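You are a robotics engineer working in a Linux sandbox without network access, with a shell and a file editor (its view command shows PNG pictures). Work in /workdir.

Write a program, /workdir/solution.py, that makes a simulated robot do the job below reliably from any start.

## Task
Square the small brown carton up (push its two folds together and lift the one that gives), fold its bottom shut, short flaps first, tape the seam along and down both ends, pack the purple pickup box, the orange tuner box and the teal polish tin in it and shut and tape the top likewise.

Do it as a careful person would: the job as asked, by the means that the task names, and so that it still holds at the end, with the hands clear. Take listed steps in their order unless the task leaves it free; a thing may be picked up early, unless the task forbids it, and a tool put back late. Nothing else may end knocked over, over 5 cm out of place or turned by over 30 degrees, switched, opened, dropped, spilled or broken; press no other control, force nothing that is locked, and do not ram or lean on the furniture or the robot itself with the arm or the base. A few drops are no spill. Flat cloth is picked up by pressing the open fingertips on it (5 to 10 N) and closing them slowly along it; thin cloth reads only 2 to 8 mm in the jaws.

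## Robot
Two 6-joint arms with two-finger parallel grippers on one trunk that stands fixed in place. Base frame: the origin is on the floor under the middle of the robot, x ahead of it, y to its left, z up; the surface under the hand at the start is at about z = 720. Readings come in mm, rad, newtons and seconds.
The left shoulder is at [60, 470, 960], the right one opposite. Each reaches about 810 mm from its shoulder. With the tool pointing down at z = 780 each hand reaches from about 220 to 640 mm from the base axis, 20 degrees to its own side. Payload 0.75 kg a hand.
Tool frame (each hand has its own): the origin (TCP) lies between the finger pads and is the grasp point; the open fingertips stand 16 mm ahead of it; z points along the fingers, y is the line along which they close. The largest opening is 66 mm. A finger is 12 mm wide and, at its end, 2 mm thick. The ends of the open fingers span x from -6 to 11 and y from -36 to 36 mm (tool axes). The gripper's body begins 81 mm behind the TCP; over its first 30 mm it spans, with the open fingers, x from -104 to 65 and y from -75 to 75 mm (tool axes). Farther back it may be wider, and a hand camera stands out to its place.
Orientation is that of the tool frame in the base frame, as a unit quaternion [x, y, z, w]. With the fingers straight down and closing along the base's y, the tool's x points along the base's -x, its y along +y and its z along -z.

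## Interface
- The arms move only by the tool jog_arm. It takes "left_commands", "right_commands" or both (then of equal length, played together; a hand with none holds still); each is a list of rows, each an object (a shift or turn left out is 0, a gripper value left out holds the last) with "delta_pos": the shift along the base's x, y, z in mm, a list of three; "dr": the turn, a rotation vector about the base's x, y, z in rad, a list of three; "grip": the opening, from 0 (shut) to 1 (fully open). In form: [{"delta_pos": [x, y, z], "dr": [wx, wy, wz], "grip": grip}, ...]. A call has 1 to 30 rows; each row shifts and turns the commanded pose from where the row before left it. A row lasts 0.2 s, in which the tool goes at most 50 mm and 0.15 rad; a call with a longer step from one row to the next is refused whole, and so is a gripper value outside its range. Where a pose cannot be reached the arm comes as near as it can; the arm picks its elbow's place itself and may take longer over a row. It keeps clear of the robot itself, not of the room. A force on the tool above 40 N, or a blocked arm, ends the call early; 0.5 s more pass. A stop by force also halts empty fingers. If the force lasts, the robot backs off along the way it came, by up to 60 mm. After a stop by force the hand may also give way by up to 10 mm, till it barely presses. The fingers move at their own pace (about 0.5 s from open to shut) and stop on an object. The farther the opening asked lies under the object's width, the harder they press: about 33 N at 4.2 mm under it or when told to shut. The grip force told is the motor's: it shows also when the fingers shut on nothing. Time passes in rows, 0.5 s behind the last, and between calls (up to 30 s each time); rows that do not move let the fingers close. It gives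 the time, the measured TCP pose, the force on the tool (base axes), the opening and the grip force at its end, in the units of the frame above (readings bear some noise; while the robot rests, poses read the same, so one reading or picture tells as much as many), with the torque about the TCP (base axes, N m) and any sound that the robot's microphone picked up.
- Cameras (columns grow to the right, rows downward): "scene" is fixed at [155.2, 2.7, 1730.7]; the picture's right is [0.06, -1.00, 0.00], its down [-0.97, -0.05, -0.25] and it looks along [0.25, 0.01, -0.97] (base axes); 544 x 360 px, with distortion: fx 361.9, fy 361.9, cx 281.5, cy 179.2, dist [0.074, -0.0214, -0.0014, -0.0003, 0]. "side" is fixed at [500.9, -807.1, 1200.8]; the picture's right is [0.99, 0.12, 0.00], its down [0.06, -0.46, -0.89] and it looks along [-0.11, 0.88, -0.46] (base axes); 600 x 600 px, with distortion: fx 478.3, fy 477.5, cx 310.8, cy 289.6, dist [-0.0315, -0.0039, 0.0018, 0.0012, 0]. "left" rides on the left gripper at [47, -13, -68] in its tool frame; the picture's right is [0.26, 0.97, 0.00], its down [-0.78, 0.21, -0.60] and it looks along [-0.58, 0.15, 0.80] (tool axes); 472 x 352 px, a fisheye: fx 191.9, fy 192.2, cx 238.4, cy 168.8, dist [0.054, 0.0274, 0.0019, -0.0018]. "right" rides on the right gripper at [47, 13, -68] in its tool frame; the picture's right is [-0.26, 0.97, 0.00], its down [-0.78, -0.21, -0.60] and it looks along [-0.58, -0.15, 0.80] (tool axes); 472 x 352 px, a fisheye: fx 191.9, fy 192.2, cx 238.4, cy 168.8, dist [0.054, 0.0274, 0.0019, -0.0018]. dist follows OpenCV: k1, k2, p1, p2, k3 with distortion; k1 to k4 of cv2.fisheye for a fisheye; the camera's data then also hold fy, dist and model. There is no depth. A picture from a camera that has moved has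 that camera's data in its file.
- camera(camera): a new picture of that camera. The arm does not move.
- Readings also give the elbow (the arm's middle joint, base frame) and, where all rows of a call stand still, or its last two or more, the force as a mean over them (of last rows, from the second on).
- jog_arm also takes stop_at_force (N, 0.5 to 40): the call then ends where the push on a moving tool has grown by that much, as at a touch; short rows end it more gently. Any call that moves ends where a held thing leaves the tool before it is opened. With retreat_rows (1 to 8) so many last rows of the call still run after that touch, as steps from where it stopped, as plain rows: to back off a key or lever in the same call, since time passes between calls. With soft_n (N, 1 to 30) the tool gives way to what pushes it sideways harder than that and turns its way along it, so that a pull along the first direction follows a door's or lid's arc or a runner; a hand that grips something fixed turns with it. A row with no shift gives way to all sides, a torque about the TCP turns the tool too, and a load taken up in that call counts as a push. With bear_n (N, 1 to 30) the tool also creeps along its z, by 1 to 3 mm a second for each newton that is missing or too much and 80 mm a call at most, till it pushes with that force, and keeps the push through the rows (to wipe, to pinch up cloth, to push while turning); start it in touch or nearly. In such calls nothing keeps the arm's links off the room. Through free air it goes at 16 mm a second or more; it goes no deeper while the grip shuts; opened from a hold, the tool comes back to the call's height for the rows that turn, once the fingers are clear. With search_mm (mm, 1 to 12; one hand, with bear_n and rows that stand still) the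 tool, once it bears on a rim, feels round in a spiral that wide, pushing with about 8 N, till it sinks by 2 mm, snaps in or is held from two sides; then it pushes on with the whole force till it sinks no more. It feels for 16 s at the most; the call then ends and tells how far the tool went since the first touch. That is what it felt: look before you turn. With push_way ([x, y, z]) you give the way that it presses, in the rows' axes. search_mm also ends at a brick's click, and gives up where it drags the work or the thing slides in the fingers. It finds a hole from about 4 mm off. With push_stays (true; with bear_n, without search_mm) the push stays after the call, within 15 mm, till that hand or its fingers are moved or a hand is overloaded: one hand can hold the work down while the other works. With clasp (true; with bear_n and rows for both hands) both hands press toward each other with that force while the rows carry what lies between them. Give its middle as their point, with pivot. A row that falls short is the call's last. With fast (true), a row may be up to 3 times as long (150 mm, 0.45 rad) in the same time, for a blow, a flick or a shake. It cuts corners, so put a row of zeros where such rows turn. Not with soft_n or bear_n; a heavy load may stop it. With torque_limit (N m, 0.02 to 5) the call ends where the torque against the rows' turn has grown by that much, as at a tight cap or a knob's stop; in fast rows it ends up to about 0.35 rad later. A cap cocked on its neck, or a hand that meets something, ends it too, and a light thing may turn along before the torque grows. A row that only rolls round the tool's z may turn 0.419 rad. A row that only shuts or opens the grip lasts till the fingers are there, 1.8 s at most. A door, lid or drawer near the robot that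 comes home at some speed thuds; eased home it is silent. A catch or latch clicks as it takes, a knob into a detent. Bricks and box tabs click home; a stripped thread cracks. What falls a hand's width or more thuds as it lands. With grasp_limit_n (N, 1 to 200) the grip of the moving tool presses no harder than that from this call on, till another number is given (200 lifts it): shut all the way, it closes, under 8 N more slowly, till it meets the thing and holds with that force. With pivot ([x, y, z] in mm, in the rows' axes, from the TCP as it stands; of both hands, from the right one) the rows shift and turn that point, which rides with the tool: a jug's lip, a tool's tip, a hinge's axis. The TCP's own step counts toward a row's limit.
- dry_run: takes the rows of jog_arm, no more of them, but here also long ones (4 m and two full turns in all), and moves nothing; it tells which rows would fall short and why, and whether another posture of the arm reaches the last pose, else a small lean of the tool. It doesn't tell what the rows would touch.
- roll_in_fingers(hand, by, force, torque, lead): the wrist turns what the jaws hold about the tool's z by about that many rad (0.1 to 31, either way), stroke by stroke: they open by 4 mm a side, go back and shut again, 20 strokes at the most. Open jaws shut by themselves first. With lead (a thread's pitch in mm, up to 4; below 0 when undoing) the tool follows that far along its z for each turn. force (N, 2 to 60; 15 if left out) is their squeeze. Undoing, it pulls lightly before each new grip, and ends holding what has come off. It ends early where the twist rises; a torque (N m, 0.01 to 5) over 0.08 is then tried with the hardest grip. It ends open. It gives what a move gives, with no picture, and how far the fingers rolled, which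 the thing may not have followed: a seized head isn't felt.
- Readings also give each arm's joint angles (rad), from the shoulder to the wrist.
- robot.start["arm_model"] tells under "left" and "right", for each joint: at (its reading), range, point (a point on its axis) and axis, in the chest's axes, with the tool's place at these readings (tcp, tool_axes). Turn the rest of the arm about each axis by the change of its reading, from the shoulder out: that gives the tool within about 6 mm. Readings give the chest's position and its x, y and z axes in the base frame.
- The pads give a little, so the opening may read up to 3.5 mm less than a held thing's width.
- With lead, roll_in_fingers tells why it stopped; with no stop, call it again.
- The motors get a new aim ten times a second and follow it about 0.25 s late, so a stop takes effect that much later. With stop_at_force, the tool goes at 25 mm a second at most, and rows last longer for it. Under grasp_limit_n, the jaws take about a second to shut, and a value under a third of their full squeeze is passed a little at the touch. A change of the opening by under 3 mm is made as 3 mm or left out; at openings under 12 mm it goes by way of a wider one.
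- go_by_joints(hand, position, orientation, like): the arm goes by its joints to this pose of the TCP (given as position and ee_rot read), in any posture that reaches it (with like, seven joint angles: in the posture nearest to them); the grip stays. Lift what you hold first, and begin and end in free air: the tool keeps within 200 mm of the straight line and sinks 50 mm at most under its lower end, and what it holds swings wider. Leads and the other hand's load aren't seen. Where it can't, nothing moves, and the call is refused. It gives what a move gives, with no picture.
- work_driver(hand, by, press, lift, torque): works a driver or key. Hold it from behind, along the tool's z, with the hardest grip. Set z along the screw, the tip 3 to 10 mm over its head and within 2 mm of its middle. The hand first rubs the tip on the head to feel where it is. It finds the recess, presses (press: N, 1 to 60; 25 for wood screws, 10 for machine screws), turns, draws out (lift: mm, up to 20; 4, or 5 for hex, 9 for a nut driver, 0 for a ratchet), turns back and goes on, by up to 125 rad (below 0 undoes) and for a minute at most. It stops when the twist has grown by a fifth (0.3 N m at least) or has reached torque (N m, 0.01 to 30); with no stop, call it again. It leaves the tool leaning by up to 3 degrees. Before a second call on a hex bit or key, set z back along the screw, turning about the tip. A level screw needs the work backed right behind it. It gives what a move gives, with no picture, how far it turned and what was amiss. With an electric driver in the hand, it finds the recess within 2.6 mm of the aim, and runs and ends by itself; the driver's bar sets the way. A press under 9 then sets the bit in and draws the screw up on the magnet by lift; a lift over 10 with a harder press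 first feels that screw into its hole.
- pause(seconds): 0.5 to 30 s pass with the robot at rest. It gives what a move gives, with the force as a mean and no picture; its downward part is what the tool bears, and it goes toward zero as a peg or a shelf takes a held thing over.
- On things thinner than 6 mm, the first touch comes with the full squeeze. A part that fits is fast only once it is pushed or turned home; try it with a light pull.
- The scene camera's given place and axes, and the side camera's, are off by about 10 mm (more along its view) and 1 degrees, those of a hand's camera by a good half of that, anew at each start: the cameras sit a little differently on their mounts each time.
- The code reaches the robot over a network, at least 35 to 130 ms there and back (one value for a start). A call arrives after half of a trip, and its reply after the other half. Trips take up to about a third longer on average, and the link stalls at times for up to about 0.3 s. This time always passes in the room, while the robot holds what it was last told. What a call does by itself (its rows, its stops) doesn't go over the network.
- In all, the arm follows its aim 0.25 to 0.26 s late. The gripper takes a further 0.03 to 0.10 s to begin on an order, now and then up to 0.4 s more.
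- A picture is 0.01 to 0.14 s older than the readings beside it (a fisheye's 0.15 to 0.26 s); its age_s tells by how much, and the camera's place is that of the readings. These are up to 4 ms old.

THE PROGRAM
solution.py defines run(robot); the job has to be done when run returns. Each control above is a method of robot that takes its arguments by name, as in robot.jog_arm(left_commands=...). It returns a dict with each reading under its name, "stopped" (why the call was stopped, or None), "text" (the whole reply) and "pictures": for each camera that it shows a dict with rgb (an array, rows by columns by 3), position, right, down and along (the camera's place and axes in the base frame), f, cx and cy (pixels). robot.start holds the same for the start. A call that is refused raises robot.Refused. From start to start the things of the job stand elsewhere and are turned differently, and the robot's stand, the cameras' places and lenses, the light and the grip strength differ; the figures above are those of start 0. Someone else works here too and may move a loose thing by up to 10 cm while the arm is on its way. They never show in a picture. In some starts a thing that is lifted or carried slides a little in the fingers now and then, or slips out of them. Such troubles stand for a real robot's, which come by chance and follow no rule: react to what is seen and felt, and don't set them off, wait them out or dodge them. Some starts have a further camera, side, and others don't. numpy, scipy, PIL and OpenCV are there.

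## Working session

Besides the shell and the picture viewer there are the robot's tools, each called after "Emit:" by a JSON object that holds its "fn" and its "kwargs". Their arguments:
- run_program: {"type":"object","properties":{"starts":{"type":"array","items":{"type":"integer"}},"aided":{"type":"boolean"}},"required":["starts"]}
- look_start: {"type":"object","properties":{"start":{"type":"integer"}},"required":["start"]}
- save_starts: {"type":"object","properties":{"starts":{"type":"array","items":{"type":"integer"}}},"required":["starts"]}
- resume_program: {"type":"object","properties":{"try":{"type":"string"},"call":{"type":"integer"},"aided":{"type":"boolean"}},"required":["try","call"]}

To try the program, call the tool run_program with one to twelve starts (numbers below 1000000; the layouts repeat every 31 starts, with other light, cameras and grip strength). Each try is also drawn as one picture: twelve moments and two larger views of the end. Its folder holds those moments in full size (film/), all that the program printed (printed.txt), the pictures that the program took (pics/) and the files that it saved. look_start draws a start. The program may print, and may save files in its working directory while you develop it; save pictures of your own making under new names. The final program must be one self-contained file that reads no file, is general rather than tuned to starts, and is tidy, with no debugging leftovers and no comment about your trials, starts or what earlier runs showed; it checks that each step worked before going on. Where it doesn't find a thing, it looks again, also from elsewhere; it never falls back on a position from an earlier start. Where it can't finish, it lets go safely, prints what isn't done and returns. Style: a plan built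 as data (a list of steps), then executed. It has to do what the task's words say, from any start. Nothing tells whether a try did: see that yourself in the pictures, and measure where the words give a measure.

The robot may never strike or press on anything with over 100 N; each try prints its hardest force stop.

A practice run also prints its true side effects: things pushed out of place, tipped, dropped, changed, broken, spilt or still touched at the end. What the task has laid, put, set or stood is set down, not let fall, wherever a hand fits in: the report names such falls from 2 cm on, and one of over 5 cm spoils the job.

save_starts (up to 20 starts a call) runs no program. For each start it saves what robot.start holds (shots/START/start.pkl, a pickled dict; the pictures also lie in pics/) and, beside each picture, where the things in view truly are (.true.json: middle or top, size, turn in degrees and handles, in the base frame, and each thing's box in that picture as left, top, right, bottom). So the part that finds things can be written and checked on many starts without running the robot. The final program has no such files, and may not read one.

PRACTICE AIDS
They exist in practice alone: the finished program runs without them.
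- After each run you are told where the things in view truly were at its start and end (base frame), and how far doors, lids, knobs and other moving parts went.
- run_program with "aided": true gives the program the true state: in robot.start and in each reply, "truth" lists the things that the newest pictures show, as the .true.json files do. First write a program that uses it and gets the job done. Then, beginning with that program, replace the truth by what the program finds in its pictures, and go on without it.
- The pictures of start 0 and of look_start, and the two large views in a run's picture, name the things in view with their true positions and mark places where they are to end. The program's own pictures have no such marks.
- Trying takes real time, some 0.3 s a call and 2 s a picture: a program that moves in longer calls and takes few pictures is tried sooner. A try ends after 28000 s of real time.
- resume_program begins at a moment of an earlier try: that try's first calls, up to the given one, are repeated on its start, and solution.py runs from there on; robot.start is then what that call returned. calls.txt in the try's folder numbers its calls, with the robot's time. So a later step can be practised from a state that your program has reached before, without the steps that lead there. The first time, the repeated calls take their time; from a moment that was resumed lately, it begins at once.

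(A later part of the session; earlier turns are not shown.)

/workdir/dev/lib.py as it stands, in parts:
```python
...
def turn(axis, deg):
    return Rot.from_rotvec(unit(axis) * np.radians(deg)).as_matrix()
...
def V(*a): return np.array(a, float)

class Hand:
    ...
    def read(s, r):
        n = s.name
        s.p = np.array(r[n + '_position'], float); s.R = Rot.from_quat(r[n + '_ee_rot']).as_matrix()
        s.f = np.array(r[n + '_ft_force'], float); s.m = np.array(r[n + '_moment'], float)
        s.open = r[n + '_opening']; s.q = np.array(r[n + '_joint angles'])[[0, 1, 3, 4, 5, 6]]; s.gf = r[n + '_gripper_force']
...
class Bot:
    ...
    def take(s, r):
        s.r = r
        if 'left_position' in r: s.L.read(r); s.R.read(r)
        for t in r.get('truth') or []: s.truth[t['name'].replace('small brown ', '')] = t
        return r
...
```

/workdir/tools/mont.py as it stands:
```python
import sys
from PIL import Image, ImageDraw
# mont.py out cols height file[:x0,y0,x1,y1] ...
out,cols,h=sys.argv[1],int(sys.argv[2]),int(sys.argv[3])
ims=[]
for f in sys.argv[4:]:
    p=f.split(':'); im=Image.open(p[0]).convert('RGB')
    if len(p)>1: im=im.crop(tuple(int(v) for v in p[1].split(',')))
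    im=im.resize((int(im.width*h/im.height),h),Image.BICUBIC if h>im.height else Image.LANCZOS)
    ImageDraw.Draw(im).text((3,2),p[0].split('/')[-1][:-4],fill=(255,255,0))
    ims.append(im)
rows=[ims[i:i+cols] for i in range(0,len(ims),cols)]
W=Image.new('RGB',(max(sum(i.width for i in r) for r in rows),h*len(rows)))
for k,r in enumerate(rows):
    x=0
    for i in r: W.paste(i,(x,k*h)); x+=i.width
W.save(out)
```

View /workdir/view/a.png

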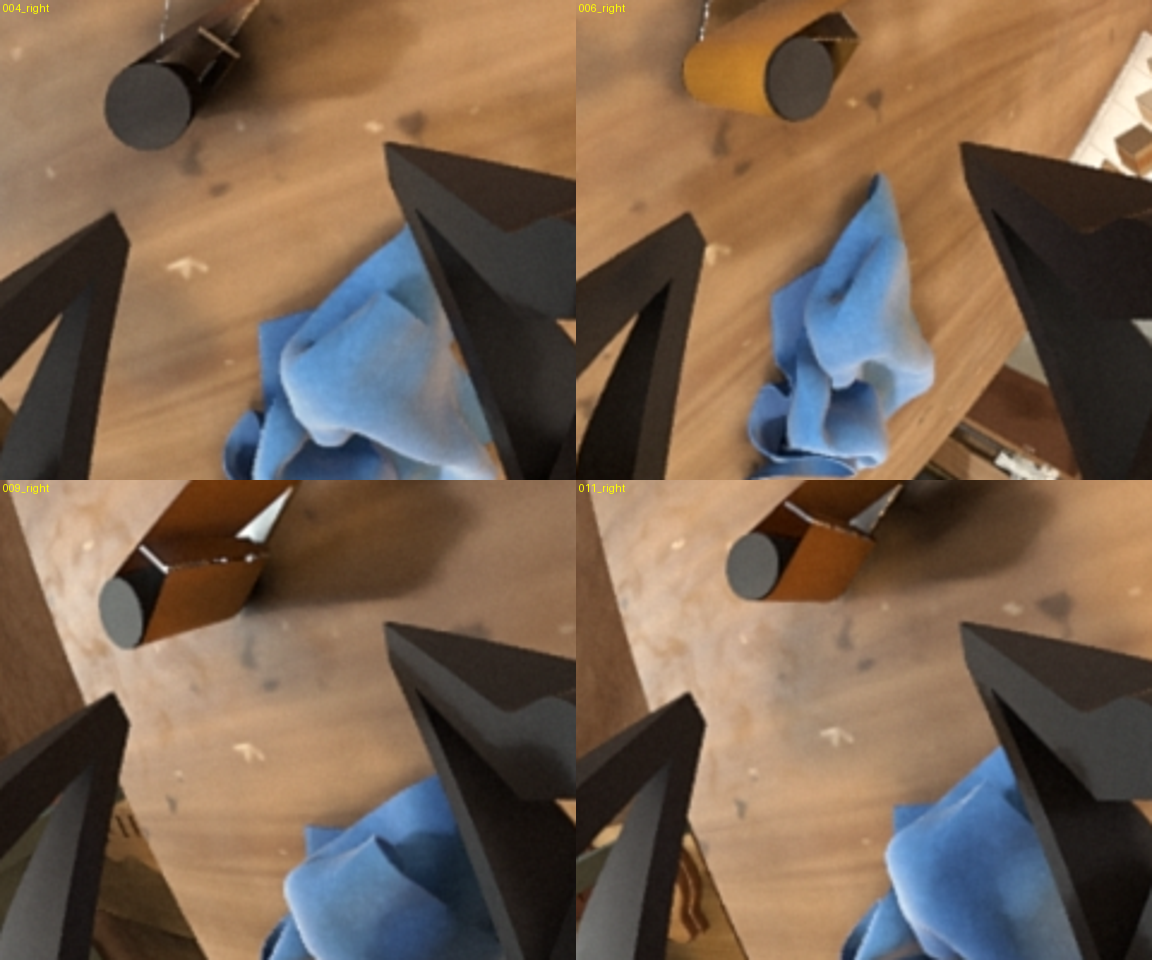

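```bash
cd /workdir; cat > dev/cam.py <<'E'
class Cam:
    def __init__(s, pic):
        s.rgb = pic['rgb']; s.p = np.array(pic['position'], float)
        u, _, vt = np.linalg.svd(np.column_stack([pic['right'], pic['down'], pic['along']])); s.R = u @ vt
        s.f = np.array([pic['f'], pic.get('fy', pic['f'])]); s.c = np.array([pic['cx'], pic['cy']])
        s.k = np.array(pic.get('dist', np.zeros(5)), float); s.fish = pic.get('model') == 'fisheye'
    def px(s, P):
        q = (np.asarray(P, float) - s.p) @ s.R; k = s.k
        if s.fish:
            r = np.hypot(q[..., 0], q[..., 1]) + 1e-9; t = np.arctan2(r, q[..., 2]); t2 = np.minimum(t * t, 3.0)
            d = q[..., :2] * (t * (1 + t2 * (k[0] + t2 * (k[1] + t2 * (k[2] + t2 * k[3])))) / r)[..., None]
        else:
            z = np.maximum(q[..., 2], 1e-3); x, y = q[..., 0] / z, q[..., 1] / z; r2 = np.minimum(x * x + y * y, 2.0)
            g = 1 + r2 * (k[0] + r2 * (k[1] + r2 * k[4]))
            d = np.stack([x * g + 2 * k[2] * x * y + k[3] * (r2 + 2 * x * x), y * g + k[2] * (r2 + 2 * y * y) + 2 * k[3] * x * y], -1)
        return d * s.f + s.c
    def ray(s, uv):
        d = (np.asarray(uv, float) - s.c) / s.f; k = s.k
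        if s.fish:
            td = np.linalg.norm(d, axis=-1) + 1e-9; t = td.copy()
            for _ in range(20): t2 = t * t; t = t + 0.6 * (td - t * (1 + t2 * (k[0] + t2 * (k[1] + t2 * (k[2] + t2 * k[3])))))
            q = np.concatenate([d * (np.sin(t) / td)[..., None], np.cos(t)[..., None]], -1)
        else:
            x, y = d[..., 0], d[..., 1]
            for _ in range(10):
                r2 = x * x + y * y; g = 1 + r2 * (k[0] + r2 * (k[1] + r2 * k[4]))
                x, y = (d[..., 0] - 2 * k[2] * x * y - k[3] * (r2 + 2 * x * x)) / g, (d[..., 1] - k[2] * (r2 + 2 * y * y) - 2 * k[3] * x * y) / g
            q = np.stack([x, y, np.ones_like(x)], -1); q /= np.linalg.norm(q, axis=-1, keepdims=True)
        return q @ s.R.T
    def on_plane(s, uv, z):
        d = s.ray(uv); return s.p + d * ((z - s.p[2]) / d[..., 2])[..., None]
    def sample(s, P, img=None):
        uv = s.px(P).astype(np.float32)
        return cv2.remap(s.rgb if img is None else img, uv[..., 0], uv[..., 1], cv2.INTER_LINEAR)
E
cat > tools/common.py <<'E'
exec(open('/workdir/dev/lib.py').read()); exec(open('/workdir/dev/cam.py').read())
import json, os, glob
from PIL import Image
def load(path):
    d=json.load(open(path[:-4]+'.json')); d['rgb']=np.array(Image.open(path).convert('RGB')); return Cam(d)
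def save(path,a): Image.fromarray(np.ascontiguousarray(a)).save(path)
def truth(s):
    t={}
    for c in ['scene','side','left','right']:
        for th in json.load(open(f'/workdir/shots/{s}/pics/000_{c}.true.json'))['things']: t[th['name'].replace('small brown ','')]=th
    return t
E
cat > /tmp/a.py <<'E'
exec(open('/workdir/tools/common.py').read())
c=V(376,-533,749); u=turn(Z,-17)@X; w=np.cross(Z,u)
out=[]
for f,z in (('runs/004_start8/pics/004_right.png',775),('runs/003_start8/pics/006_right.png',775),('runs/003_start8/pics/006_right.png',722)):
    cam=load(f); print(((cam.p-c)@u,(cam.p-c)@w,cam.p[2]))
    a,b=np.meshgrid(np.arange(-170,180,0.3),np.arange(70,-80,-0.3))
    P=c+a[...,None]*u+b[...,None]*w; P[...,2]=z
    im=cam.sample(P)
    for k in range(-160,180,20):
        x=int((k+170)/0.3); cv2.line(im,(x,0),(x,10),(0,255,0)); cv2.putText(im,str(k),(x-10,22),0,0.35,(0,255,0))
    for k in range(-60,70,20):
        y=int((70-k)/0.3); cv2.line(im,(0,y),(10,y),(0,255,0)); cv2.putText(im,str(k),(12,y+4),0,0.35,(0,255,0))
    out.append(im)
save('view/a.png',np.vstack(out))
E
python3 /tmp/a.py
```

```text
(np.float64(134.75479531859946), np.float64(-30.326640741143194), np.float64(891.6))
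(np.float64(-46.71505055369499), np.float64(65.92233348240731), np.float64(975.4))
(np.float64(-46.71505055369499), np.float64(65.92233348240731), np.float64(975.4))
```

View /workdir/view/a.png

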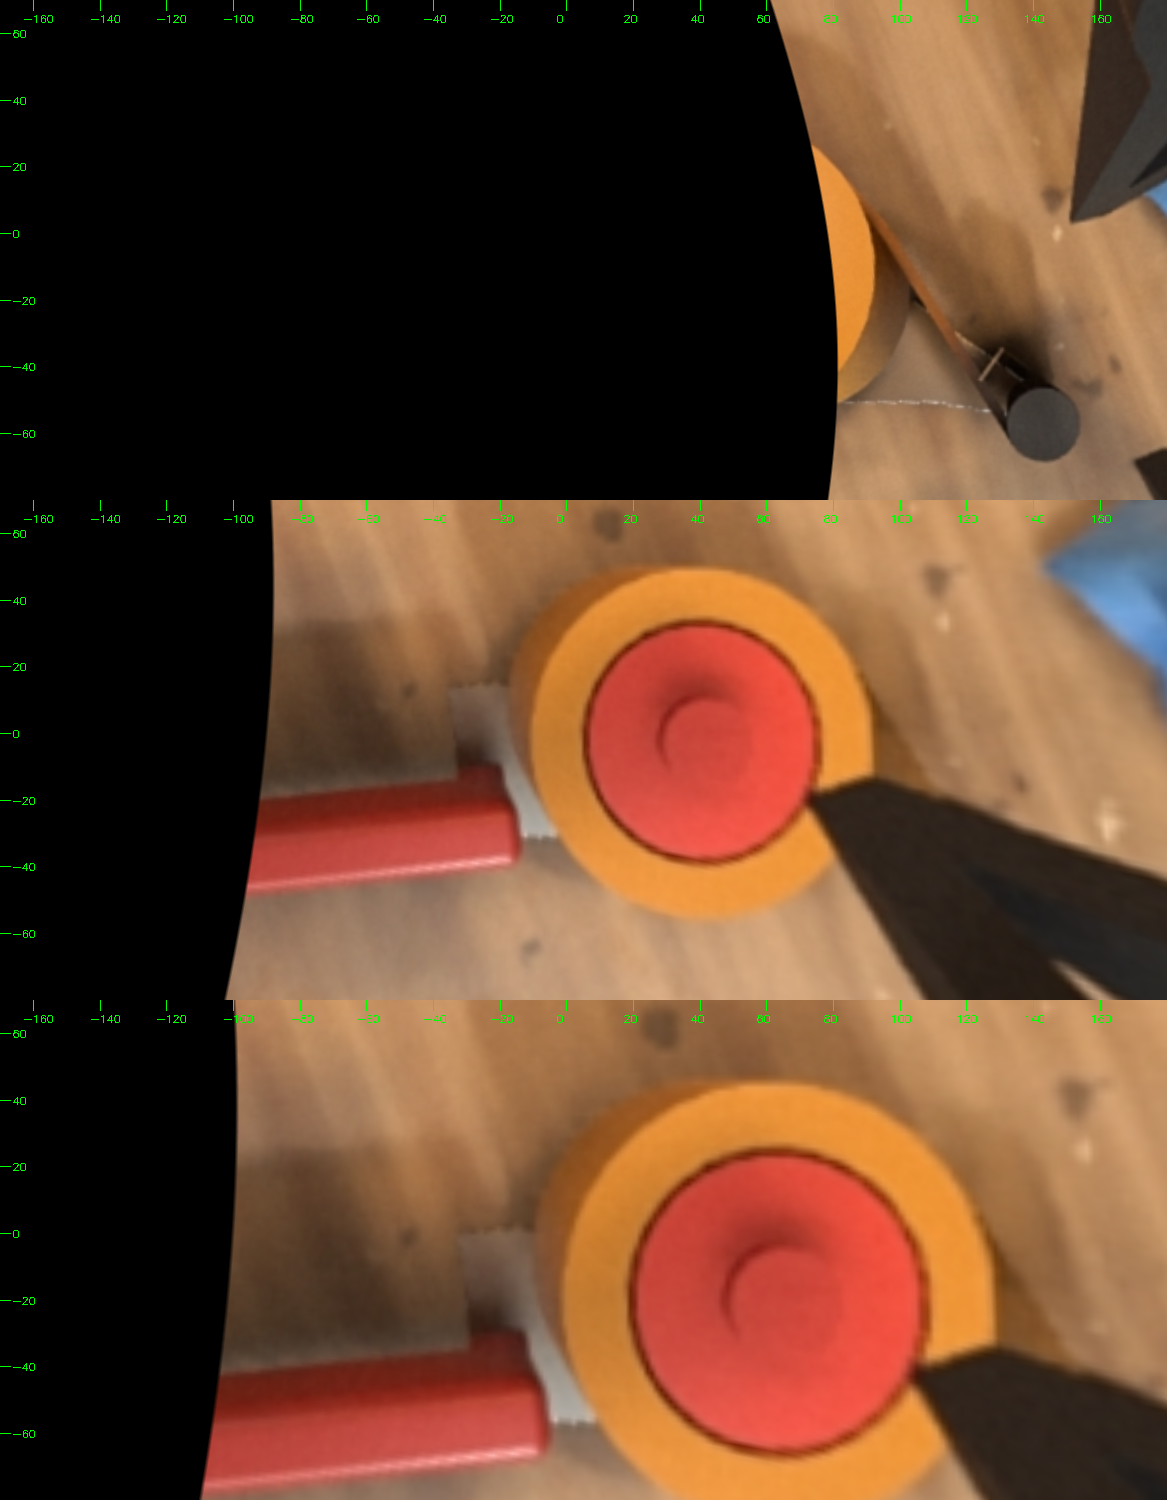

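```bash
cd /workdir; cat > dev/lib.py <<'E'
import numpy as np, cv2, pickle, time
from scipy.spatial.transform import Rotation as Rot
np.set_printoptions(precision=1, suppress=True, linewidth=200)
X, Y, Z = np.eye(3)
def unit(v):
    v = np.asarray(v, float); return v / np.linalg.norm(v)
def turn(axis, deg):
    return Rot.from_rotvec(unit(axis) * np.radians(deg)).as_matrix()
def rotvec(R):
    return Rot.from_matrix(R).as_rotvec()
def frame(z, y):
    z = unit(z); y = unit(np.asarray(y, float) - z * np.dot(y, z))
    return np.column_stack([np.cross(y, z), y, z])
def frame_x(z, x):
    z = unit(z); x = unit(np.asarray(x, float) - z * np.dot(x, z))
    return np.column_stack([x, np.cross(z, x), z])
DOWN = frame(-Z, Y)
def V(*a): return np.array(a, float)
def aim(az, tilt, roll=0):
    """Tool tilted from straight down toward the azimuth az, rolled about its own z."""
    return turn(Z, az) @ turn(Y, -tilt) @ DOWN @ turn(Z, roll)
def sind(a): return np.sin(np.radians(a))
def cosd(a): return np.cos(np.radians(a))
UP, FORE, WR, OFF = 305.9, 300.0, 199.8, 0.1965
LO = V(-3.0, -1.76, 0.09, -3.0, -1.78, -3.0); HI = V(3.0, 1.168, 3.05, 3.0, 2.145, 3.0)
def wrap(a): return (a + np.pi) % (2 * np.pi) - np.pi
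def ik(side, p, R, q0=None):
    """side +1 left, -1 right. Joint angles nearest to q0, and the margin to the limits (rad)."""
    w = p - R[:, 2] * WR - V(60, 470 * side, 960)
    az = np.arctan2(w[1], w[0]); r = np.hypot(w[0], w[1]); d = np.hypot(r, w[2])
    c = (d * d - UP * UP - FORE * FORE) / (2 * UP * FORE); e = np.arccos(np.clip(c, -1, 1))
    q2 = np.arctan2(r, w[2]) - np.arctan2(FORE * np.sin(e), UP + FORE * np.cos(e)) - OFF; q3 = e + OFF
    n = V(-np.sin(az), np.cos(az), 0); a = q2 + q3; f = V(np.cos(az) * np.sin(a), np.sin(az) * np.sin(a), np.cos(a))
    M = np.column_stack([np.cross(n, f), n, f]).T @ R
    b = np.arccos(np.clip(M[2, 2], -1, 1)); u = np.arctan2(M[1, 2], M[0, 2]); v = np.arctan2(M[2, 1], -M[2, 0])
    s = -side; sols = [V(s * az, q2, q3, s * u, b, s * v), V(s * az, q2, q3, s * wrap(u + np.pi), -b, s * wrap(v + np.pi))]
    if q0 is None: q = sols[0]
    else:
        sols = [q0 + wrap(q - q0) for q in sols]; q = min(sols, key=lambda q: np.abs(q - q0).sum())
    return q, min((q - LO).min(), (HI - q).min(), (600 - d) / 100)

class Hand:
    def __init__(s, name): s.name = name; s.side = 1 if name == 'left' else -1
    def read(s, r):
        n = s.name
        s.p = np.array(r[n + '_position'], float); s.R = Rot.from_quat(r[n + '_ee_rot']).as_matrix()
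        s.f = np.array(r[n + '_ft_force'], float); s.m = np.array(r[n + '_moment'], float)
        s.open = r[n + '_opening']; s.q = np.array(r[n + '_joint angles'])[[0, 1, 3, 4, 5, 6]]; s.gf = r[n + '_gripper_force']
    def sync(s): s.cp, s.cR = s.p.copy(), s.R.copy()

class Bot:
    def __init__(s, robot):
        s.robot = robot; s.L, s.R = Hand('left'), Hand('right'); s.truth = {}; s.n = 0; s.k = 0
        s.take(robot.start); s.L.sync(); s.R.sync()
    def take(s, r):
        s.r = r
        if 'left_position' in r: s.L.read(r); s.R.read(r)
        for t in r.get('truth') or []: s.truth[t['name'].replace('small brown ', '')] = t
        return r
    def call(s, name, **k):
        s.n += 1
        return s.take(getattr(s.robot, name)(**k))
    def snap(s, *cams):
        out = []
        for c in cams:
            p = s.call('camera', camera=c)['pictures'][c]; out.append(p)
            cv2.imwrite('s%03d_%s.png' % (s.n, c), p['rgb'][..., ::-1])
            pickle.dump((p, s.truth, {h.name: (h.p, h.R, h.q, h.open) for h in (s.L, s.R)}), open('s%03d_%s.pkl' % (s.n, c), 'wb'))
        return out
    def go(s, L=None, R=None, v=30, w=0.12, **opts):
        """L, R: waypoint or list of waypoints (p, R[, grip]); None keeps."""
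        paths = {h: (p if isinstance(p, list) else [p]) for h, p in ((s.L, L), (s.R, R)) if p is not None}
        rows = {h: [] for h in paths}; poses = {h: [] for h in paths}
        at = {h: (h.cp, h.cR) for h in paths}
        for i in range(max(map(len, paths.values()))):
            seg = {}
            for h, path in paths.items():
                wp = path[min(i, len(path) - 1)]
                p = at[h][0] if wp[0] is None else np.array(wp[0], float); Rm = at[h][1] if wp[1] is None else wp[1]
                seg[h] = (p - at[h][0], rotvec(Rm @ at[h][1].T), wp[2] if len(wp) > 2 else None)
            n = max(1, *[int(np.ceil(max(np.linalg.norm(d) / v, np.linalg.norm(a) / w) - 1e-6)) for d, a, _ in seg.values()])
            for h, (d, a, g) in seg.items():
                for k in range(n):
                    row = {'delta_pos': (d / n).tolist(), 'dr': (a / n).tolist()}
                    if g is not None: row['grip'] = float(g)
                    rows[h].append(row)
                    at[h] = (at[h][0] + d / n, Rot.from_rotvec(a / n).as_matrix() @ at[h][1]); poses[h].append(at[h])
        for h in rows:
            q = h.q; worst = (9, None); jump = 0
            for p, Rm in poses[h]:
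                q1, m = ik(h.side, p, Rm, q); jump = max(jump, np.abs(q1 - q).max()); q = q1
                if m < worst[0]: worst = (m, q, p)
            if worst[0] < 0 or jump > 0.6: print('   ? ik', h.name, 'margin %.2f jump %.2f' % (worst[0], jump), np.degrees(worst[1]), worst[2])
        N = len(next(iter(rows.values())))
        for i in range(0, N, 30):
            r = s.call('jog_arm', **{h.name + '_commands': rows[h][i:i + 30] for h in rows}, **opts)
            for h in rows: h.cp, h.cR = poses[h][min(i + 30, N) - 1]
            extra = [l for l in r['text'].split('\n') if l and not l.startswith(('clock', 'left_', 'right_', 'chest', 'left joints', 'right joints'))]
            if extra or r['stopped']: print('   !', s.n, r['stopped'], extra)
            for h in rows:
                if r['stopped'] or h.name + ' hand out of reach' in r['text']: h.sync()
            if r['stopped']: break
        return r
    def show(s, tag='', hands='lr'):
        print(s.n, tag, ' | '.join('%s p%s e%s a%s f%s o%.1f' % (h.name[0], h.p.round(), h.p - h.cp, np.degrees(rotvec(h.R @ h.cR.T)).round(), h.f, h.open) for h in (s.L, s.R) if h.name[0] in hands))
    def carton(s):
        out = []
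        for k, t in sorted(s.truth.items()):
            if k == 'carton': out.append('C%s y%s t%s' % (V(*t['centre']).astype(int), t['yaw'], t['tilt']))
            elif k.startswith('carton') and 'now' in t: out.append(''.join(w[0] if w != 'back' else 'k' for w in k.split()[1:]) + '=%g' % t['now'])
        return ' '.join(out)
E
cat > build.sh <<'E'
#!/bin/bash
cd /workdir; cat dev/lib.py dev/cam.py "$@" > solution.py; python3 -m py_compile solution.py
E
cat > /tmp/a.py <<'E'
exec(open('/workdir/tools/common.py').read())
np.set_printoptions(precision=3)
for s in (0,5):
    st=pickle.load(open(f'shots/{s}/start.pkl','rb'))
    for n in ('left','right'):
        h=Hand(n); h.read(st); print(h.q, ik(h.side,h.p,h.R,h.q))
np.set_printoptions(precision=1)
for tilt in (10,20,30,45):
    print(tilt, ik(1,V(368,25,738),aim(-96,tilt))[1], np.degrees(ik(1,V(368,25,738),aim(-96,tilt))[0]))
for tilt in (30,45,60,75):
  for p in (V(330,-345,735),V(330,-200,800)):
    print(tilt, ik(-1,p,aim(84,tilt))[1], np.degrees(ik(-1,p,aim(84,tilt))[0]))
E
python3 /tmp/a.py
cat > dev/e.py <<'E'
def run(robot):
    b=Bot(robot)
    c=V(357,-88,720); d=turn(Z,-96)@X; a=np.cross(Z,d)
    def P(s,t,z): return c+d*s+a*t+Z*z     # s from the front wall's middle toward the right fold
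    RL=aim(-96,30); RR=aim(84,45)
    def tip(p,R): return (p-R[:,2]*16,R)
    b.go(L=[tip(P(-125,0,150),RL),tip(P(-120,0,30),RL)],R=[tip(P(265,0,150),RR),tip(P(262,0,30),RR)]); b.show()
    for z in (15,8,4,0,-4):
        b.go(L=tip(P(-120,0,z),RL),R=tip(P(262,0,z),RR),v=5); b.show('z%d'%z)
    b.snap('left','right','side')
    for k in range(1,6):
        b.go(L=tip(P(-120+3*k,0,-1),RL),R=tip(P(262-5*k,0,-1),RR),v=3); b.show(); print(b.carton())
    b.snap('side','scene')
    for th in (5,10,20,30,45,60,75,90):
        r=125
        R=aim(84,45+min(th,60)/3)
        b.go(R=tip(P(105+r*cosd(th)+2*sind(th),0,r*sind(th)),R),v=5); b.show(th); print(b.carton())
    b.snap('side','scene')
    b.call('pause',seconds=3)
    for th in (75,60,45,30,20):
        b.go(R=tip(P(105+r*cosd(th)+2*sind(th),0,r*sind(th)),R),v=5); b.show(th); print(b.carton())
    b.snap('side','scene')
E
./build.sh dev/e.py
```

```text
[0.705 0.112 1.506 0.    1.541 0.702] (array([0.705, 0.111, 1.507, 0.   , 1.54 , 0.701]), np.float64(0.604957792942606))
[0.922 0.365 1.119 0.003 1.674 0.916] (array([0.922, 0.364, 1.121, 0.003, 1.672, 0.916]), np.float64(0.4730736594367855))
[0.827 0.588 1.077 0.    1.494 0.824] (array([ 0.829,  0.587,  1.078, -0.002,  1.494,  0.825]), np.float64(0.5195861239046701))
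[0.695 0.07  1.511 0.003 1.576 0.693] (array([0.696, 0.069, 1.512, 0.002, 1.575, 0.694]), np.float64(0.5702709182928185))
10 0.29053637545354494 [ 52.8  50.3  74.5   9.2  48.3 -48.9]
20 0.33870300838687795 [ 50.1  47.5  82.5  23.4  38.2 -62.9]
30 0.3584532437907052 [ 47.3  46.4  88.8  44.9  32.1 -84.7]
45 0.33627600407240943 [  43.3   47.7   95.1   81.2   34.7 -122.1]
30 0.3367549659831117 [   5.6   27.2  139.2   77.8   30.1 -152.6]
30 0.7893930116217467 [  33.3   18.1  129.5   63.2   25.7 -107.3]
45 0.03362224516887302 [  -3.5   34.4  138.5   85.4   45.1 -170. ]
45 0.4518610394572473 [  26.9   21.8  134.8   96.8   36.7 -146. ]
60 -0.12136812378639483 [ -10.6   43.9  135.1   84.8   60.1 -178.8]
60 0.11702231376345962 [  21.2   29.6  136.9  109.2   54.6 -165.2]
75 -0.07287973088275601 [-15.   54.4 129.4  82.   74.4 176.1]
75 -0.06907499077182733 [  17.4   40.1  135.5  112.2   73.3 -175.8]
```

Emit:
{"fn": "run_program", "kwargs": {"starts": [8], "aided": true}}

```text
start 8: the program ran to its end; ended at 46 s after 34 calls; force stops 3, the hardest at 48 N; side effects: order carton left is still touched; picture: runs/005_start8/film.png
truly, at the start (base frame, mm): small brown carton middle [357.0, -88.0, 722.0], turned -96.0 degrees; purple pickup box middle [477.0, 131.0, 749.0], turned -122.0 degrees; small brown carton inside top [313.0, -84.0, 793.0], turned -96.0 degrees; orange tuner box middle [399.0, 186.0, 751.0], turned -129.0 degrees; teal polish tin middle [322.0, 241.0, 754.0], turned -125.0 degrees; order board middle [399.0, 186.0, 724.0], turned -125.0 degrees; small brown carton left wall middle [361.0, -53.0, 728.0], turned to 2.0 degrees (shut 90.0, open 0.0); small brown carton left bottom flap middle [279.0, -45.0, 728.0],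 turned to 0.0 degrees (shut 90.0, open 0.0); small brown carton front bottom flap middle [271.0, -79.0, 722.0], turned to 0.0 degrees (shut 90.0, open 0.0); small brown carton left top flap middle [443.0, -62.0, 728.0], turned to 0.0 degrees (shut 90.0, open 0.0); small brown carton front top flap middle [443.0, -98.0, 722.0], turned to 0.0 degrees (shut 90.0, open 0.0); small brown carton back wall middle [342.0, -227.0, 731.0], turned to 178.0 degrees (shut 90.0, open 0.0); small brown carton back bottom flap middle [256.0, -218.0, 731.0], turned to 0.0 degrees (shut 90.0, open 0.0); small brown carton back top flap middle [428.0, -237.0, 731.0], turned to 0.0 degrees (shut 90.0, open 0.0); small brown carton right wall middle [338.0, -263.0, 724.0], turned to 2.0 degrees (shut 90.0, open 0.0); small brown carton right bottom flap middle [256.0, -254.0, 724.0], turned to -0.0 degrees (shut 90.0, open 0.0)
truly, at the end (base frame, mm): small brown carton middle [361.0, -82.0, 722.0], turned -99.0 degrees; purple pickup box middle [477.0, 131.0, 749.0], turned -122.0 degrees; small brown carton inside top [317.0, -75.0, 793.0], turned -99.0 degrees; orange tuner box middle [399.0, 186.0, 751.0], turned -129.0 degrees; teal polish tin middle [322.0, 241.0, 754.0], turned -125.0 degrees; small brown carton left wall middle [366.0, -47.0, 728.0], turned to 2.0 degrees (shut 90.0, open 0.0); small brown carton right wall middle [334.0, -255.0, 724.0], turned to 2.0 degrees (shut 90.0, open 0.0); small brown carton left bottom flap middle [285.0, -35.0, 728.0], turned to 0.0 degrees (shut 90.0, open 0.0); small brown carton right top flap middle [415.0, -268.0, 724.0], turned to -0.0 degrees (shut 90.0, open 0.0); small brown carton left top flap middle [448.0, -60.0,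 728.0], turned to 0.0 degrees (shut 90.0, open 0.0); small brown carton back wall middle [339.0, -220.0, 731.0], turned to 178.0 degrees (shut 90.0, open 0.0); small brown carton right bottom flap middle [253.0, -242.0, 724.0], turned to -0.0 degrees (shut 90.0, open 0.0); small brown carton back top flap middle [425.0, -233.0, 731.0], turned to 0.0 degrees (shut 90.0, open 0.0); small brown carton front bottom flap middle [276.0, -69.0, 722.0], turned to -0.0 degrees (shut 90.0, open 0.0); small brown carton front top flap middle [446.0, -95.0, 722.0], turned to 0.0 degrees (shut 90.0, open 0.0); order board middle [399.0, 186.0, 724.0], turned -125.0 degrees
truly, parts that move: small brown carton left wall turns from 90 (shut) to 0 (open) degrees: 2 at the start, 2 to 2 on the way, 2 at the end; small brown carton left bottom flap turns from 90 (shut) to 0 (open) degrees: 0 at the start, 0 to 0 on the way, 0 at the end; small brown carton front bottom flap turns from 90 (shut) to 0 (open) degrees: 0 at the start, 0 to 0 on the way, -0 at the end; small brown carton left top flap turns from 90 (shut) to 0 (open) degrees: 0 at the start, 0 to 0 on the way, 0 at the end; small brown carton front top flap turns from 90 (shut) to 0 (open) degrees: 0 at the start, 0 to 0 on the way, 0 at the end; small brown carton back wall turns from 90 (shut) to 0 (open) degrees: 178 at the start, 178 to 178 on the way, 178 at the end; small brown carton back bottom flap turns from 90 (shut) to 0 (open) degrees: 0 at the start, 0 to 0 on the way, 0 at the end; small brown carton back top flap turns from 90 (shut) to 0 (open) degrees: 0 at the start, 0 to 0 on the way, 0 at the end
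.] e[-0.2 -2.4 -6.5] a[-1.  1. -0.] f[ 0.8 -0.6 -2.9] o66.0
C[361 -82 722] y-99.0 t0 kbf=0 ktf=0 kw=178 fbf=0 ftf=0 lbf=0 ltf=0 lw=2 rbf=-0 rtf=-0 rw=2
   ! 23 None ['stops so far: 3, the hardest at 48 N']
23 75 l p[370.  30. 740.] e[0.6 0.6 0. ] a[-0.  0.  0.] f[1.2 0.9 1.6] o66.0 | r p[ 339. -243.  841.] e[-2.3 -2.3 -6.2] a[-0.  1. -0.] f[-1.2 -0.5 -2.9] o66.0
C[361 -82 722] y-99.0 t0 kbf=0 ktf=0 kw=178 fbf=0 ftf=0 lbf=0 ltf=0 lw=2 rbf=-0 rtf=-0 rw=2
   ! 24 None ['stops so far: 3, the hardest at 48 N']
24 90 l p[370.  30. 740.] e[0.6 0.6 0. ] a[-0.  0.  0.] f[ 0.9 -0.7  1.2] o66.0 | r p[ 343. -212.  845.] e[-1.7 -3.2 -6.5] a[-1.  1. -0.] f[-1.2 -0.2 -0.9] o66.0
C[361 -82 722] y-99.0 t0 kbf=0 ktf=0 kw=178 fbf=0 ftf=0 lbf=0 ltf=0 lw=2 rbf=-0 rtf=-0 rw=2
   ! 28 None ['stops so far: 3, the hardest at 48 N']
28 75 l p[370.  30. 740.] e[0.5 0.6 0. ] a[-0.  0.  0.] f[-0.1 -0.1  0.8] o66.0 | r p[ 343. -242.  844.] e[ 2.1 -0.6 -3.8] a[-0.  1. -0.] f[ 1.6  1.2 -2.2] o66.0
C[361 -82 722] y-99.0 t0 kbf=0 ktf=0 kw=178 fbf=0 ftf=0 lbf=0 ltf=0 lw=2 rbf=-0 rtf=-0 rw=2
   ! 29 None ['stops so far: 3, the hardest at 48 N']
29 60 l p[370.  30. 740.] e[0.5 0.6 0. ] a[-0.  0.  0.] f[0.6 0.2 0.4] o66.0 | r p[ 343. -271.  837.] e[ 4.8 -0.4  1.7] a[-0. -0. -1.] f[ 1.  -0.1  0.7] o66.0
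C[361 -82 722] y-99.0 t0 kbf=0 ktf=0 kw=178 fbf=0 ftf=0 lbf=0 ltf=0 lw=2 rbf=-0 rtf=-0 rw=2
   ! 30 None ['stops so far: 3, the hardest at 48 N']
30 45 l p[370.  30. 740.] e[0.5 0.6 0. ] a[-0.  0.  0.] f[0.3 1.1 0.9] o66.0 | r p[ 338. -296.  817.] e[ 3.1 -0.2  1.6] a[-0.  0. -1.] f[0.2 1.3 0.2] o66.0
C[361 -82 722] y-99.0 t0 kbf=0 ktf=0 kw=178 fbf=0 ftf=0 lbf=0 ltf=0 lw=2 rbf=-0 rtf=-0 rw=2
   ? ik right margin -0.01 jump 0.03 [  -5.7   34.9  138.4   87.2   65.1 -172.7] [ 333.1 -315.5  789.3]
   ! 31 None ['stops so far: 3, the hardest at 48 N']
31 30 l p[370.  30. 740.] e[0.5 0.6 0. ] a[-0.  0.  0.] f[ 0.   0.6 -0.4] o66.0 | r p[ 333. -316.  792.] e[0.2 0.  2.2] a[-0.  1. -1.] f[-1.3  0.   2.4] o66.0
C[361 -82 722] y-99.0 t0 kbf=0 ktf=0 kw=178 fbf=-0 ftf=0 lbf=0 ltf=0 lw=2 rbf=-0 rtf=-0 rw=2
   ? ik right margin -0.07 jump 0.03 [  -7.7   39.5  136.9   86.6   65.2 -176.1] [ 332.2 -324.3  769.5]
   ! 32 None ['stops so far: 3, the hardest at 48 N']
32 20 l p[370.  30. 740.] e[0.5 0.6 0. ] a[-0.  0.  0.] f[-0.2  0.1  0.6] o66.0 | r p[ 334. -324.  771.] e[1.9 0.4 1.7] a[-0.  1. -1.] f[-0.3  0.   2. ] o66.0
C[361 -82 722] y-99.0 t0 kbf=0 ktf=0 kw=178 fbf=-0 ftf=0 lbf=0 ltf=0 lw=2 rbf=-0 rtf=-0 rw=2
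```

```bash
cd /workdir; R=runs/005_start8; grep -v '^C' $R/printed.txt | head -24 | cut -c1-420; ls $R/*.png; python3 tools/mont.py view/a.png 3 420 $R/s007_left.png $R/s008_right.png $R/s009_side.png:0,150,450,500
```

```text
1  l p[369.  43. 767.] e[-1.3  3.8  3. ] a[-0.  1.  0.] f[-0.3  0.8  1. ] o66.0 | r p[ 328. -360.  768.] e[-0.9 -0.2  6.8] a[1. 1. 0.] f[-0.7 -0.4  1.6] o66.0
2 z15 l p[368.  44. 750.] e[-2.2  4.6  0.7] a[-0.  2. -0.] f[-1.4  2.2  2. ] o66.0 | r p[ 326. -359.  754.] e[-2.2  0.4  7.3] a[1. 1. 1.] f[-0.3 -0.4  2.2] o66.0
3 z8 l p[368.  44. 743.] e[-2.3  4.7  1.2] a[-0.  2. -0.] f[-1.2  1.8  1.1] o66.0 | r p[ 326. -359.  746.] e[-2.2  0.5  6.5] a[1. 1. 1.] f[-1.   1.   2.3] o66.0
4 z4 l p[369.  44. 740.] e[-1.7  4.4  2.2] a[-0.  1. -0.] f[-3.2  3.9  2.7] o66.0 | r p[ 326. -359.  742.] e[-2.8  0.7  6.9] a[1. 1. 1.] f[-3.7 -2.3  5.8] o65.7
5 z0 l p[369.  43. 740.] e[-1.   3.7  5.9] a[-0.  1.  0.] f[-5.3  8.1  9.8] o65.1 | r p[ 326. -360.  742.] e[-2.6  0.  10.3] a[1. 0. 1.] f[-7.7 -5.4 18.5] o65.1
6 z-4 l p[370.  43. 740.] e[-0.3  3.6  9.8] a[-1.  2.  0.] f[-11.   12.7  17.9] o64.5 | r p[ 326. -360.  741.] e[-2.1 -0.5 13.6] a[ 1. -1.  2.] f[-10.5  -7.7  30.1] o64.5
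10  l p[371.  42. 740.] e[1.  5.9 6.7] a[-1.  2.  1.] f[-8.4 11.4 14.6] o64.8 | r p[ 327. -360.  741.] e[-2.2 -5.4 10.7] a[ 1. -0.  1.] f[-14.3 -11.9  27.3] o63.9
11  l p[373.  41. 740.] e[2.8 7.3 6.6] a[-1.  1.  1.] f[-7.6 11.2 14. ] o64.8 | r p[ 327. -360.  741.] e[-2.4 -9.7 10.9] a[1. 0. 1.] f[-18.3 -16.5  31.7] o63.3
   ! 12 stopped in row 2 (right hand): the force on the tool passed its limit at 46 N (the readings are from after the stop); the commanded pose is now the measured one ['stops so far: 1, the hardest at 46 N', 'stopped in row 2 (right hand): the force on the tool passed its limit at 46 N (the readings are from after the stop); the commanded pose is now the measured one']
12  l p[374.  40. 740.] e[0. 0. 0.] a[0. 0. 0.] f[-3.4  5.1  8.2] o65.1 | r p[ 326. -359.  742.] e[0. 0. 0.] a[0. 0. 0.] f[-2.7 -1.   5. ] o65.4
   ! 13 stopped in row 7 (right hand): the force on the tool passed its limit at 48 N (the readings are from after the stop); the commanded pose is now the measured one ['stops so far: 2, the hardest at 48 N', 'stopped in row 7 (right hand): the force on the tool passed its limit at 48 N (the readings are from after the stop); the commanded pose is now the measured one']
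13  l p[372.  34. 740.] e[0. 0. 0.] a[0. 0. 0.] f[-1.5  3.1  4.8] o65.7 | r p[ 328. -358.  741.] e[0. 0. 0.] a[0. 0. 0.] f[-3.2  0.   6.1] o65.4
   ! 14 stopped in row 7 (right hand): the force on the tool passed its limit at 47 N (the readings are from after the stop); the commanded pose is now the measured one ['stops so far: 3, the hardest at 48 N', 'stopped in row 7 (right hand): the force on the tool passed its limit at 47 N (the readings are from after the stop); the commanded pose is now the measured one']
14  l p[370.  30. 740.] e[0. 0. 0.] a[0. 0. 0.] f[-1.6  2.6  5.3] o65.4 | r p[ 331. -356.  741.] e[0. 0. 0.] a[0. 0. 0.] f[-1.2 -1.5  6.7] o65.7
   ! 17 None ['stops so far: 3, the hardest at 48 N']
17 5 l p[370.  30. 740.] e[0.1 0.2 0.1] a[-0. -0. -0.] f[ 0.  -0.6  0.5] o66.0 | r p[ 332. -332.  742.] e[-0.1 -3.6  0.2] a[-0.  0. -1.] f[-0.8 -1.7  1.6] o66.0
   ! 18 None ['stops so far: 3, the hardest at 48 N']
18 10 l p[370.  30. 740.] e[0.7 0.5 0.1] a[-0.  0.  0.] f[0.9 0.1 0.9] o66.0 | r p[ 330. -327.  747.] e[-2.3 -0.1 -5.2] a[ 0.  1. -0.] f[ 0.5  0.5 -2.8] o66.0
   ! 19 None ['stops so far: 3, the hardest at 48 N']
19 20 l p[370.  30. 740.] e[0.7 0.6 0.1] a[-0.  0.  0.] f[ 0.3 -0.8  1.1] o66.0 | r p[ 333. -323.  768.] e[ 0.4 -0.4 -4.8] a[-0.  1. -0.] f[ 1.4  0.5 -3.3] o66.0
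   ! 20 None ['stops so far: 3, the hardest at 48 N']
20 30 l p[370.  30. 740.] e[0.6 0.6 0.1] a[-0.  0.  0.] f[ 1.3 -0.5  1.1] o66.0 | r p[ 335. -316.  788.] e[ 2.2 -1.8 -3.7] a[-0.  1. -0.] f[ 1.1  0.3 -2.8] o66.0
   ! 21 None ['stops so far: 3, the hardest at 48 N']
21 45 l p[370.  30. 740.] e[0.6 0.6 0. ] a[-0.  0.  0.] f[0.9 0.  0.4] o66.0 | r p[ 338. -298.  811.] e[ 2.4 -2.3 -5.2] a[-0.  1. -1.] f[ 1.8 -1.4 -3.2] o66.0
runs/005_start8/film.png
runs/005_start8/s007_left.png
runs/005_start8/s008_right.png
runs/005_start8/s009_side.png
runs/005_start8/s015_side.png
runs/005_start8/s016_scene.png
runs/005_start8/s025_side.png
runs/005_start8/s026_scene.png
runs/005_start8/s033_side.png
runs/005_start8/s034_scene.png
```

View /workdir/view/a.png

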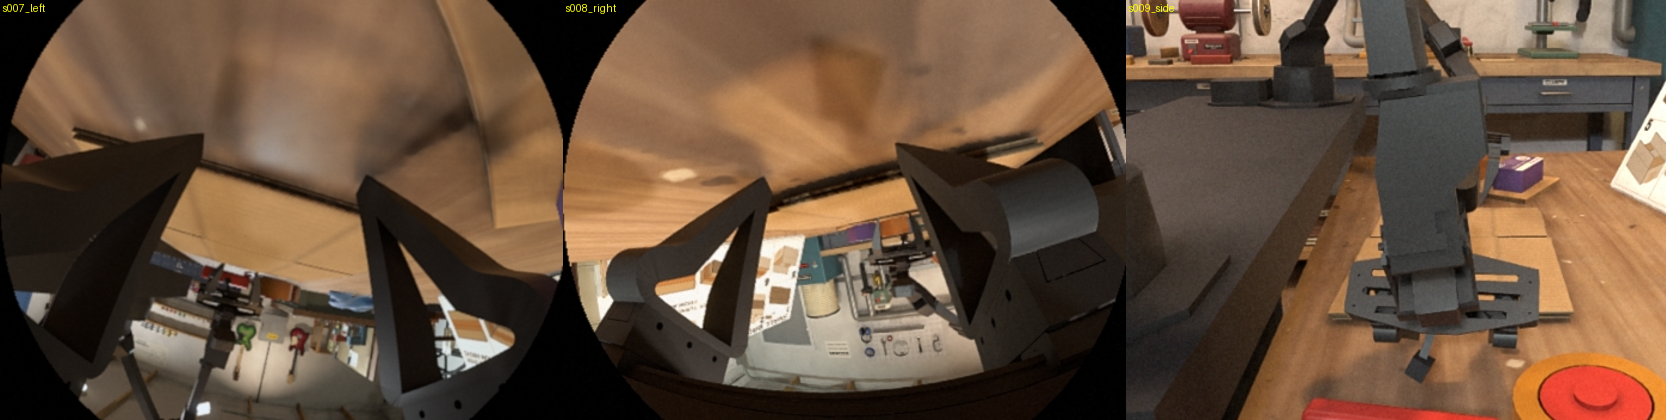

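```bash
cd /workdir; python3 - <<'E'
s=open('dev/lib.py').read()
s=s.replace("X, Y, Z = np.eye(3)\n","""X, Y, Z = np.eye(3)
def print(*a):
    import builtins
    with open('log.txt', 'a') as f: builtins.print(*a, file=f)
""")
s=s.replace("'left joints', 'right joints'))]","'left joints', 'right joints', 'stops so far', 'stopped in'))]")
s=s.replace("    def show(s,","""    def to(s, L=None, R=None, tol=1.5, tries=4, **k):
        \"\"\"Go, carrying the present command offset, then correct by the readings.\"\"\"
        goals = {h: g for h, g in ((s.L, L), (s.R, R)) if g is not None}
        for i in range(tries):
            cmd = {}
            for h, g in goals.items():
                off = h.cp - h.p if i else np.zeros(3)
                if i == 0 or np.linalg.norm(g[0] - h.p) > tol: cmd[h.name[0].upper()] = (g[0] + np.clip(off, -15, 15),) + tuple(g[1:])
            if not cmd: break
            r = s.go(**cmd, **k)
            if r['stopped']: break
    def show(s,""")
open('dev/lib.py','w').write(s)
s=open('tools/common.py').read()
s=s.replace("import json","del print\nimport json")
open('tools/common.py','w').write(s)
E
cat > dev/e.py <<'E'
def run(robot):
    b=Bot(robot)
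    c=V(357,-88,720); d=turn(Z,-96)@X; a=np.cross(Z,d)
    def P(s,t,z): return c+d*s+a*t+Z*z     # s from the front wall's middle toward the right fold
    RL=aim(-96,25); RR=aim(84,40)
    def tip(p,R): return (p-R[:,2]*16+R[:,0]*6,R)
    b.go(L=[tip(P(-125,0,150),RL),tip(P(-120,0,30),RL)],R=[tip(P(265,0,150),RR),tip(P(262,0,30),RR)]); b.show()
    hl,hr=17*sind(25)+2,17*sind(40)+3
    b.to(L=tip(P(-115,0,hl),RL),R=tip(P(255,0,hr),RR),v=5); b.show()
    b.to(L=tip(P(-106,0,hl),RL),R=tip(P(245,0,hr),RR),v=5); b.show(); print(b.carton())
    for k in range(1,6):
        b.go(R=(b.R.cp-d*3,None),v=3); b.show(); print(b.carton())
    b.snap('side','right')
    for th in (5,10,20,30,45,60,75,90):
        r=125+10*(th<15)
        R=aim(84,40+min(th,60)/3)
        b.to(R=tip(P(103+r*cosd(th)+2*sind(th),0,max(hr+th/3,r*sind(th))),R),v=5,tries=2); b.show(th); print(b.carton())
    b.snap('side','scene')
    b.call('pause',seconds=3)
    for th in (75,60,45,30,20):
        b.go(R=tip(P(105+r*cosd(th)+2*sind(th),0,r*sind(th)),R),v=5); b.show(th); print(b.carton())
    b.snap('side','scene')
E
./build.sh dev/e.py
```

```text
(no output)
```

Emit:
{"fn": "run_program", "kwargs": {"starts": [8], "aided": true}}

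```text
start 8: the program ran to its end; ended at 53 s after 42 calls; force stops 0; side effects: none; picture: runs/006_start8/film.png
truly, at the start (base frame, mm): small brown carton middle [357.0, -88.0, 722.0], turned -96.0 degrees; purple pickup box middle [477.0, 131.0, 749.0], turned -122.0 degrees; small brown carton inside top [313.0, -84.0, 793.0], turned -96.0 degrees; orange tuner box middle [399.0, 186.0, 751.0], turned -129.0 degrees; teal polish tin middle [322.0, 241.0, 754.0], turned -125.0 degrees; order board middle [399.0, 186.0, 724.0], turned -125.0 degrees; small brown carton left wall middle [361.0, -53.0, 728.0], turned to 2.0 degrees (shut 90.0, open 0.0); small brown carton left bottom flap middle [279.0, -45.0, 728.0], turned to 0.0 degrees (shut 90.0, open 0.0); small brown carton front bottom flap middle [271.0, -79.0, 722.0], turned to 0.0 degrees (shut 90.0, open 0.0); small brown carton left top flap middle [443.0, -62.0, 728.0], turned to 0.0 degrees (shut 90.0, open 0.0); small brown carton front top flap middle [443.0, -98.0, 722.0], turned to 0.0 degrees (shut 90.0, open 0.0); small brown carton back wall middle [342.0, -227.0, 731.0], turned to 178.0 degrees (shut 90.0, open 0.0); small brown carton back bottom flap middle [256.0, -218.0, 731.0], turned to 0.0 degrees (shut 90.0, open 0.0); small brown carton back top flap middle [428.0, -237.0, 731.0], turned to 0.0 degrees (shut 90.0, open 0.0); small brown carton right wall middle [338.0, -263.0, 724.0], turned to 2.0 degrees (shut 90.0, open 0.0); small brown carton right bottom flap middle [256.0, -254.0, 724.0], turned to -0.0 degrees (shut 90.0, open 0.0)
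truly, at the end (base frame, mm): small brown carton middle [358.0, -86.0, 722.0], turned -97.0 degrees; purple pickup box middle [477.0, 131.0, 749.0], turned -122.0 degrees; small brown carton inside top [314.0, -81.0, 793.0], turned -97.0 degrees; orange tuner box middle [399.0, 186.0, 751.0], turned -129.0 degrees; teal polish tin middle [322.0, 241.0, 754.0], turned -125.0 degrees; small brown carton left wall middle [362.0, -51.0, 728.0], turned to 2.0 degrees (shut 90.0, open 0.0); small brown carton right wall middle [337.0, -260.0, 724.0], turned to 2.0 degrees (shut 90.0, open 0.0); small brown carton left bottom flap middle [281.0, -41.0, 728.0], turned to 0.0 degrees (shut 90.0, open 0.0); small brown carton right top flap middle [419.0, -270.0, 724.0], turned to -0.0 degrees (shut 90.0, open 0.0); small brown carton left top flap middle [444.0, -61.0, 728.0], turned to 0.0 degrees (shut 90.0, open 0.0); small brown carton back wall middle [342.0, -225.0, 731.0], turned to 178.0 degrees (shut 90.0, open 0.0); small brown carton right bottom flap middle [255.0, -250.0, 724.0], turned to -0.0 degrees (shut 90.0, open 0.0); small brown carton back top flap middle [427.0, -235.0, 731.0], turned to 0.0 degrees (shut 90.0, open 0.0); small brown carton front bottom flap middle [272.0, -76.0, 722.0], turned to 0.0 degrees (shut 90.0, open 0.0); small brown carton front top flap middle [444.0, -96.0, 722.0], turned to 0.0 degrees (shut 90.0, open 0.0); small brown carton back bottom flap middle [256.0, -215.0, 731.0], turned to 0.0 degrees (shut 90.0, open 0.0)
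truly, parts that move: small brown carton left wall turns from 90 (shut) to 0 (open) degrees: 2 at the start, 2 to 2 on the way, 2 at the end; small brown carton left bottom flap turns from 90 (shut) to 0 (open) degrees: 0 at the start, 0 to 0 on the way, 0 at the end; small brown carton front bottom flap turns from 90 (shut) to 0 (open) degrees: 0 at the start, 0 to 0 on the way, 0 at the end; small brown carton left top flap turns from 90 (shut) to 0 (open) degrees: 0 at the start, 0 to 0 on the way, 0 at the end; small brown carton front top flap turns from 90 (shut) to 0 (open) degrees: 0 at the start, 0 to 0 on the way, 0 at the end; small brown carton back wall turns from 90 (shut) to 0 (open) degrees: 178 at the start, 178 to 178 on the way, 178 at the end; small brown carton back bottom flap turns from 90 (shut) to 0 (open) degrees: 0 at the start, 0 to 0 on the way, 0 at the end; small brown carton back top flap turns from 90 (shut) to 0 (open) degrees: 0 at the start, 0 to 0 on the way, 0 at the end
```

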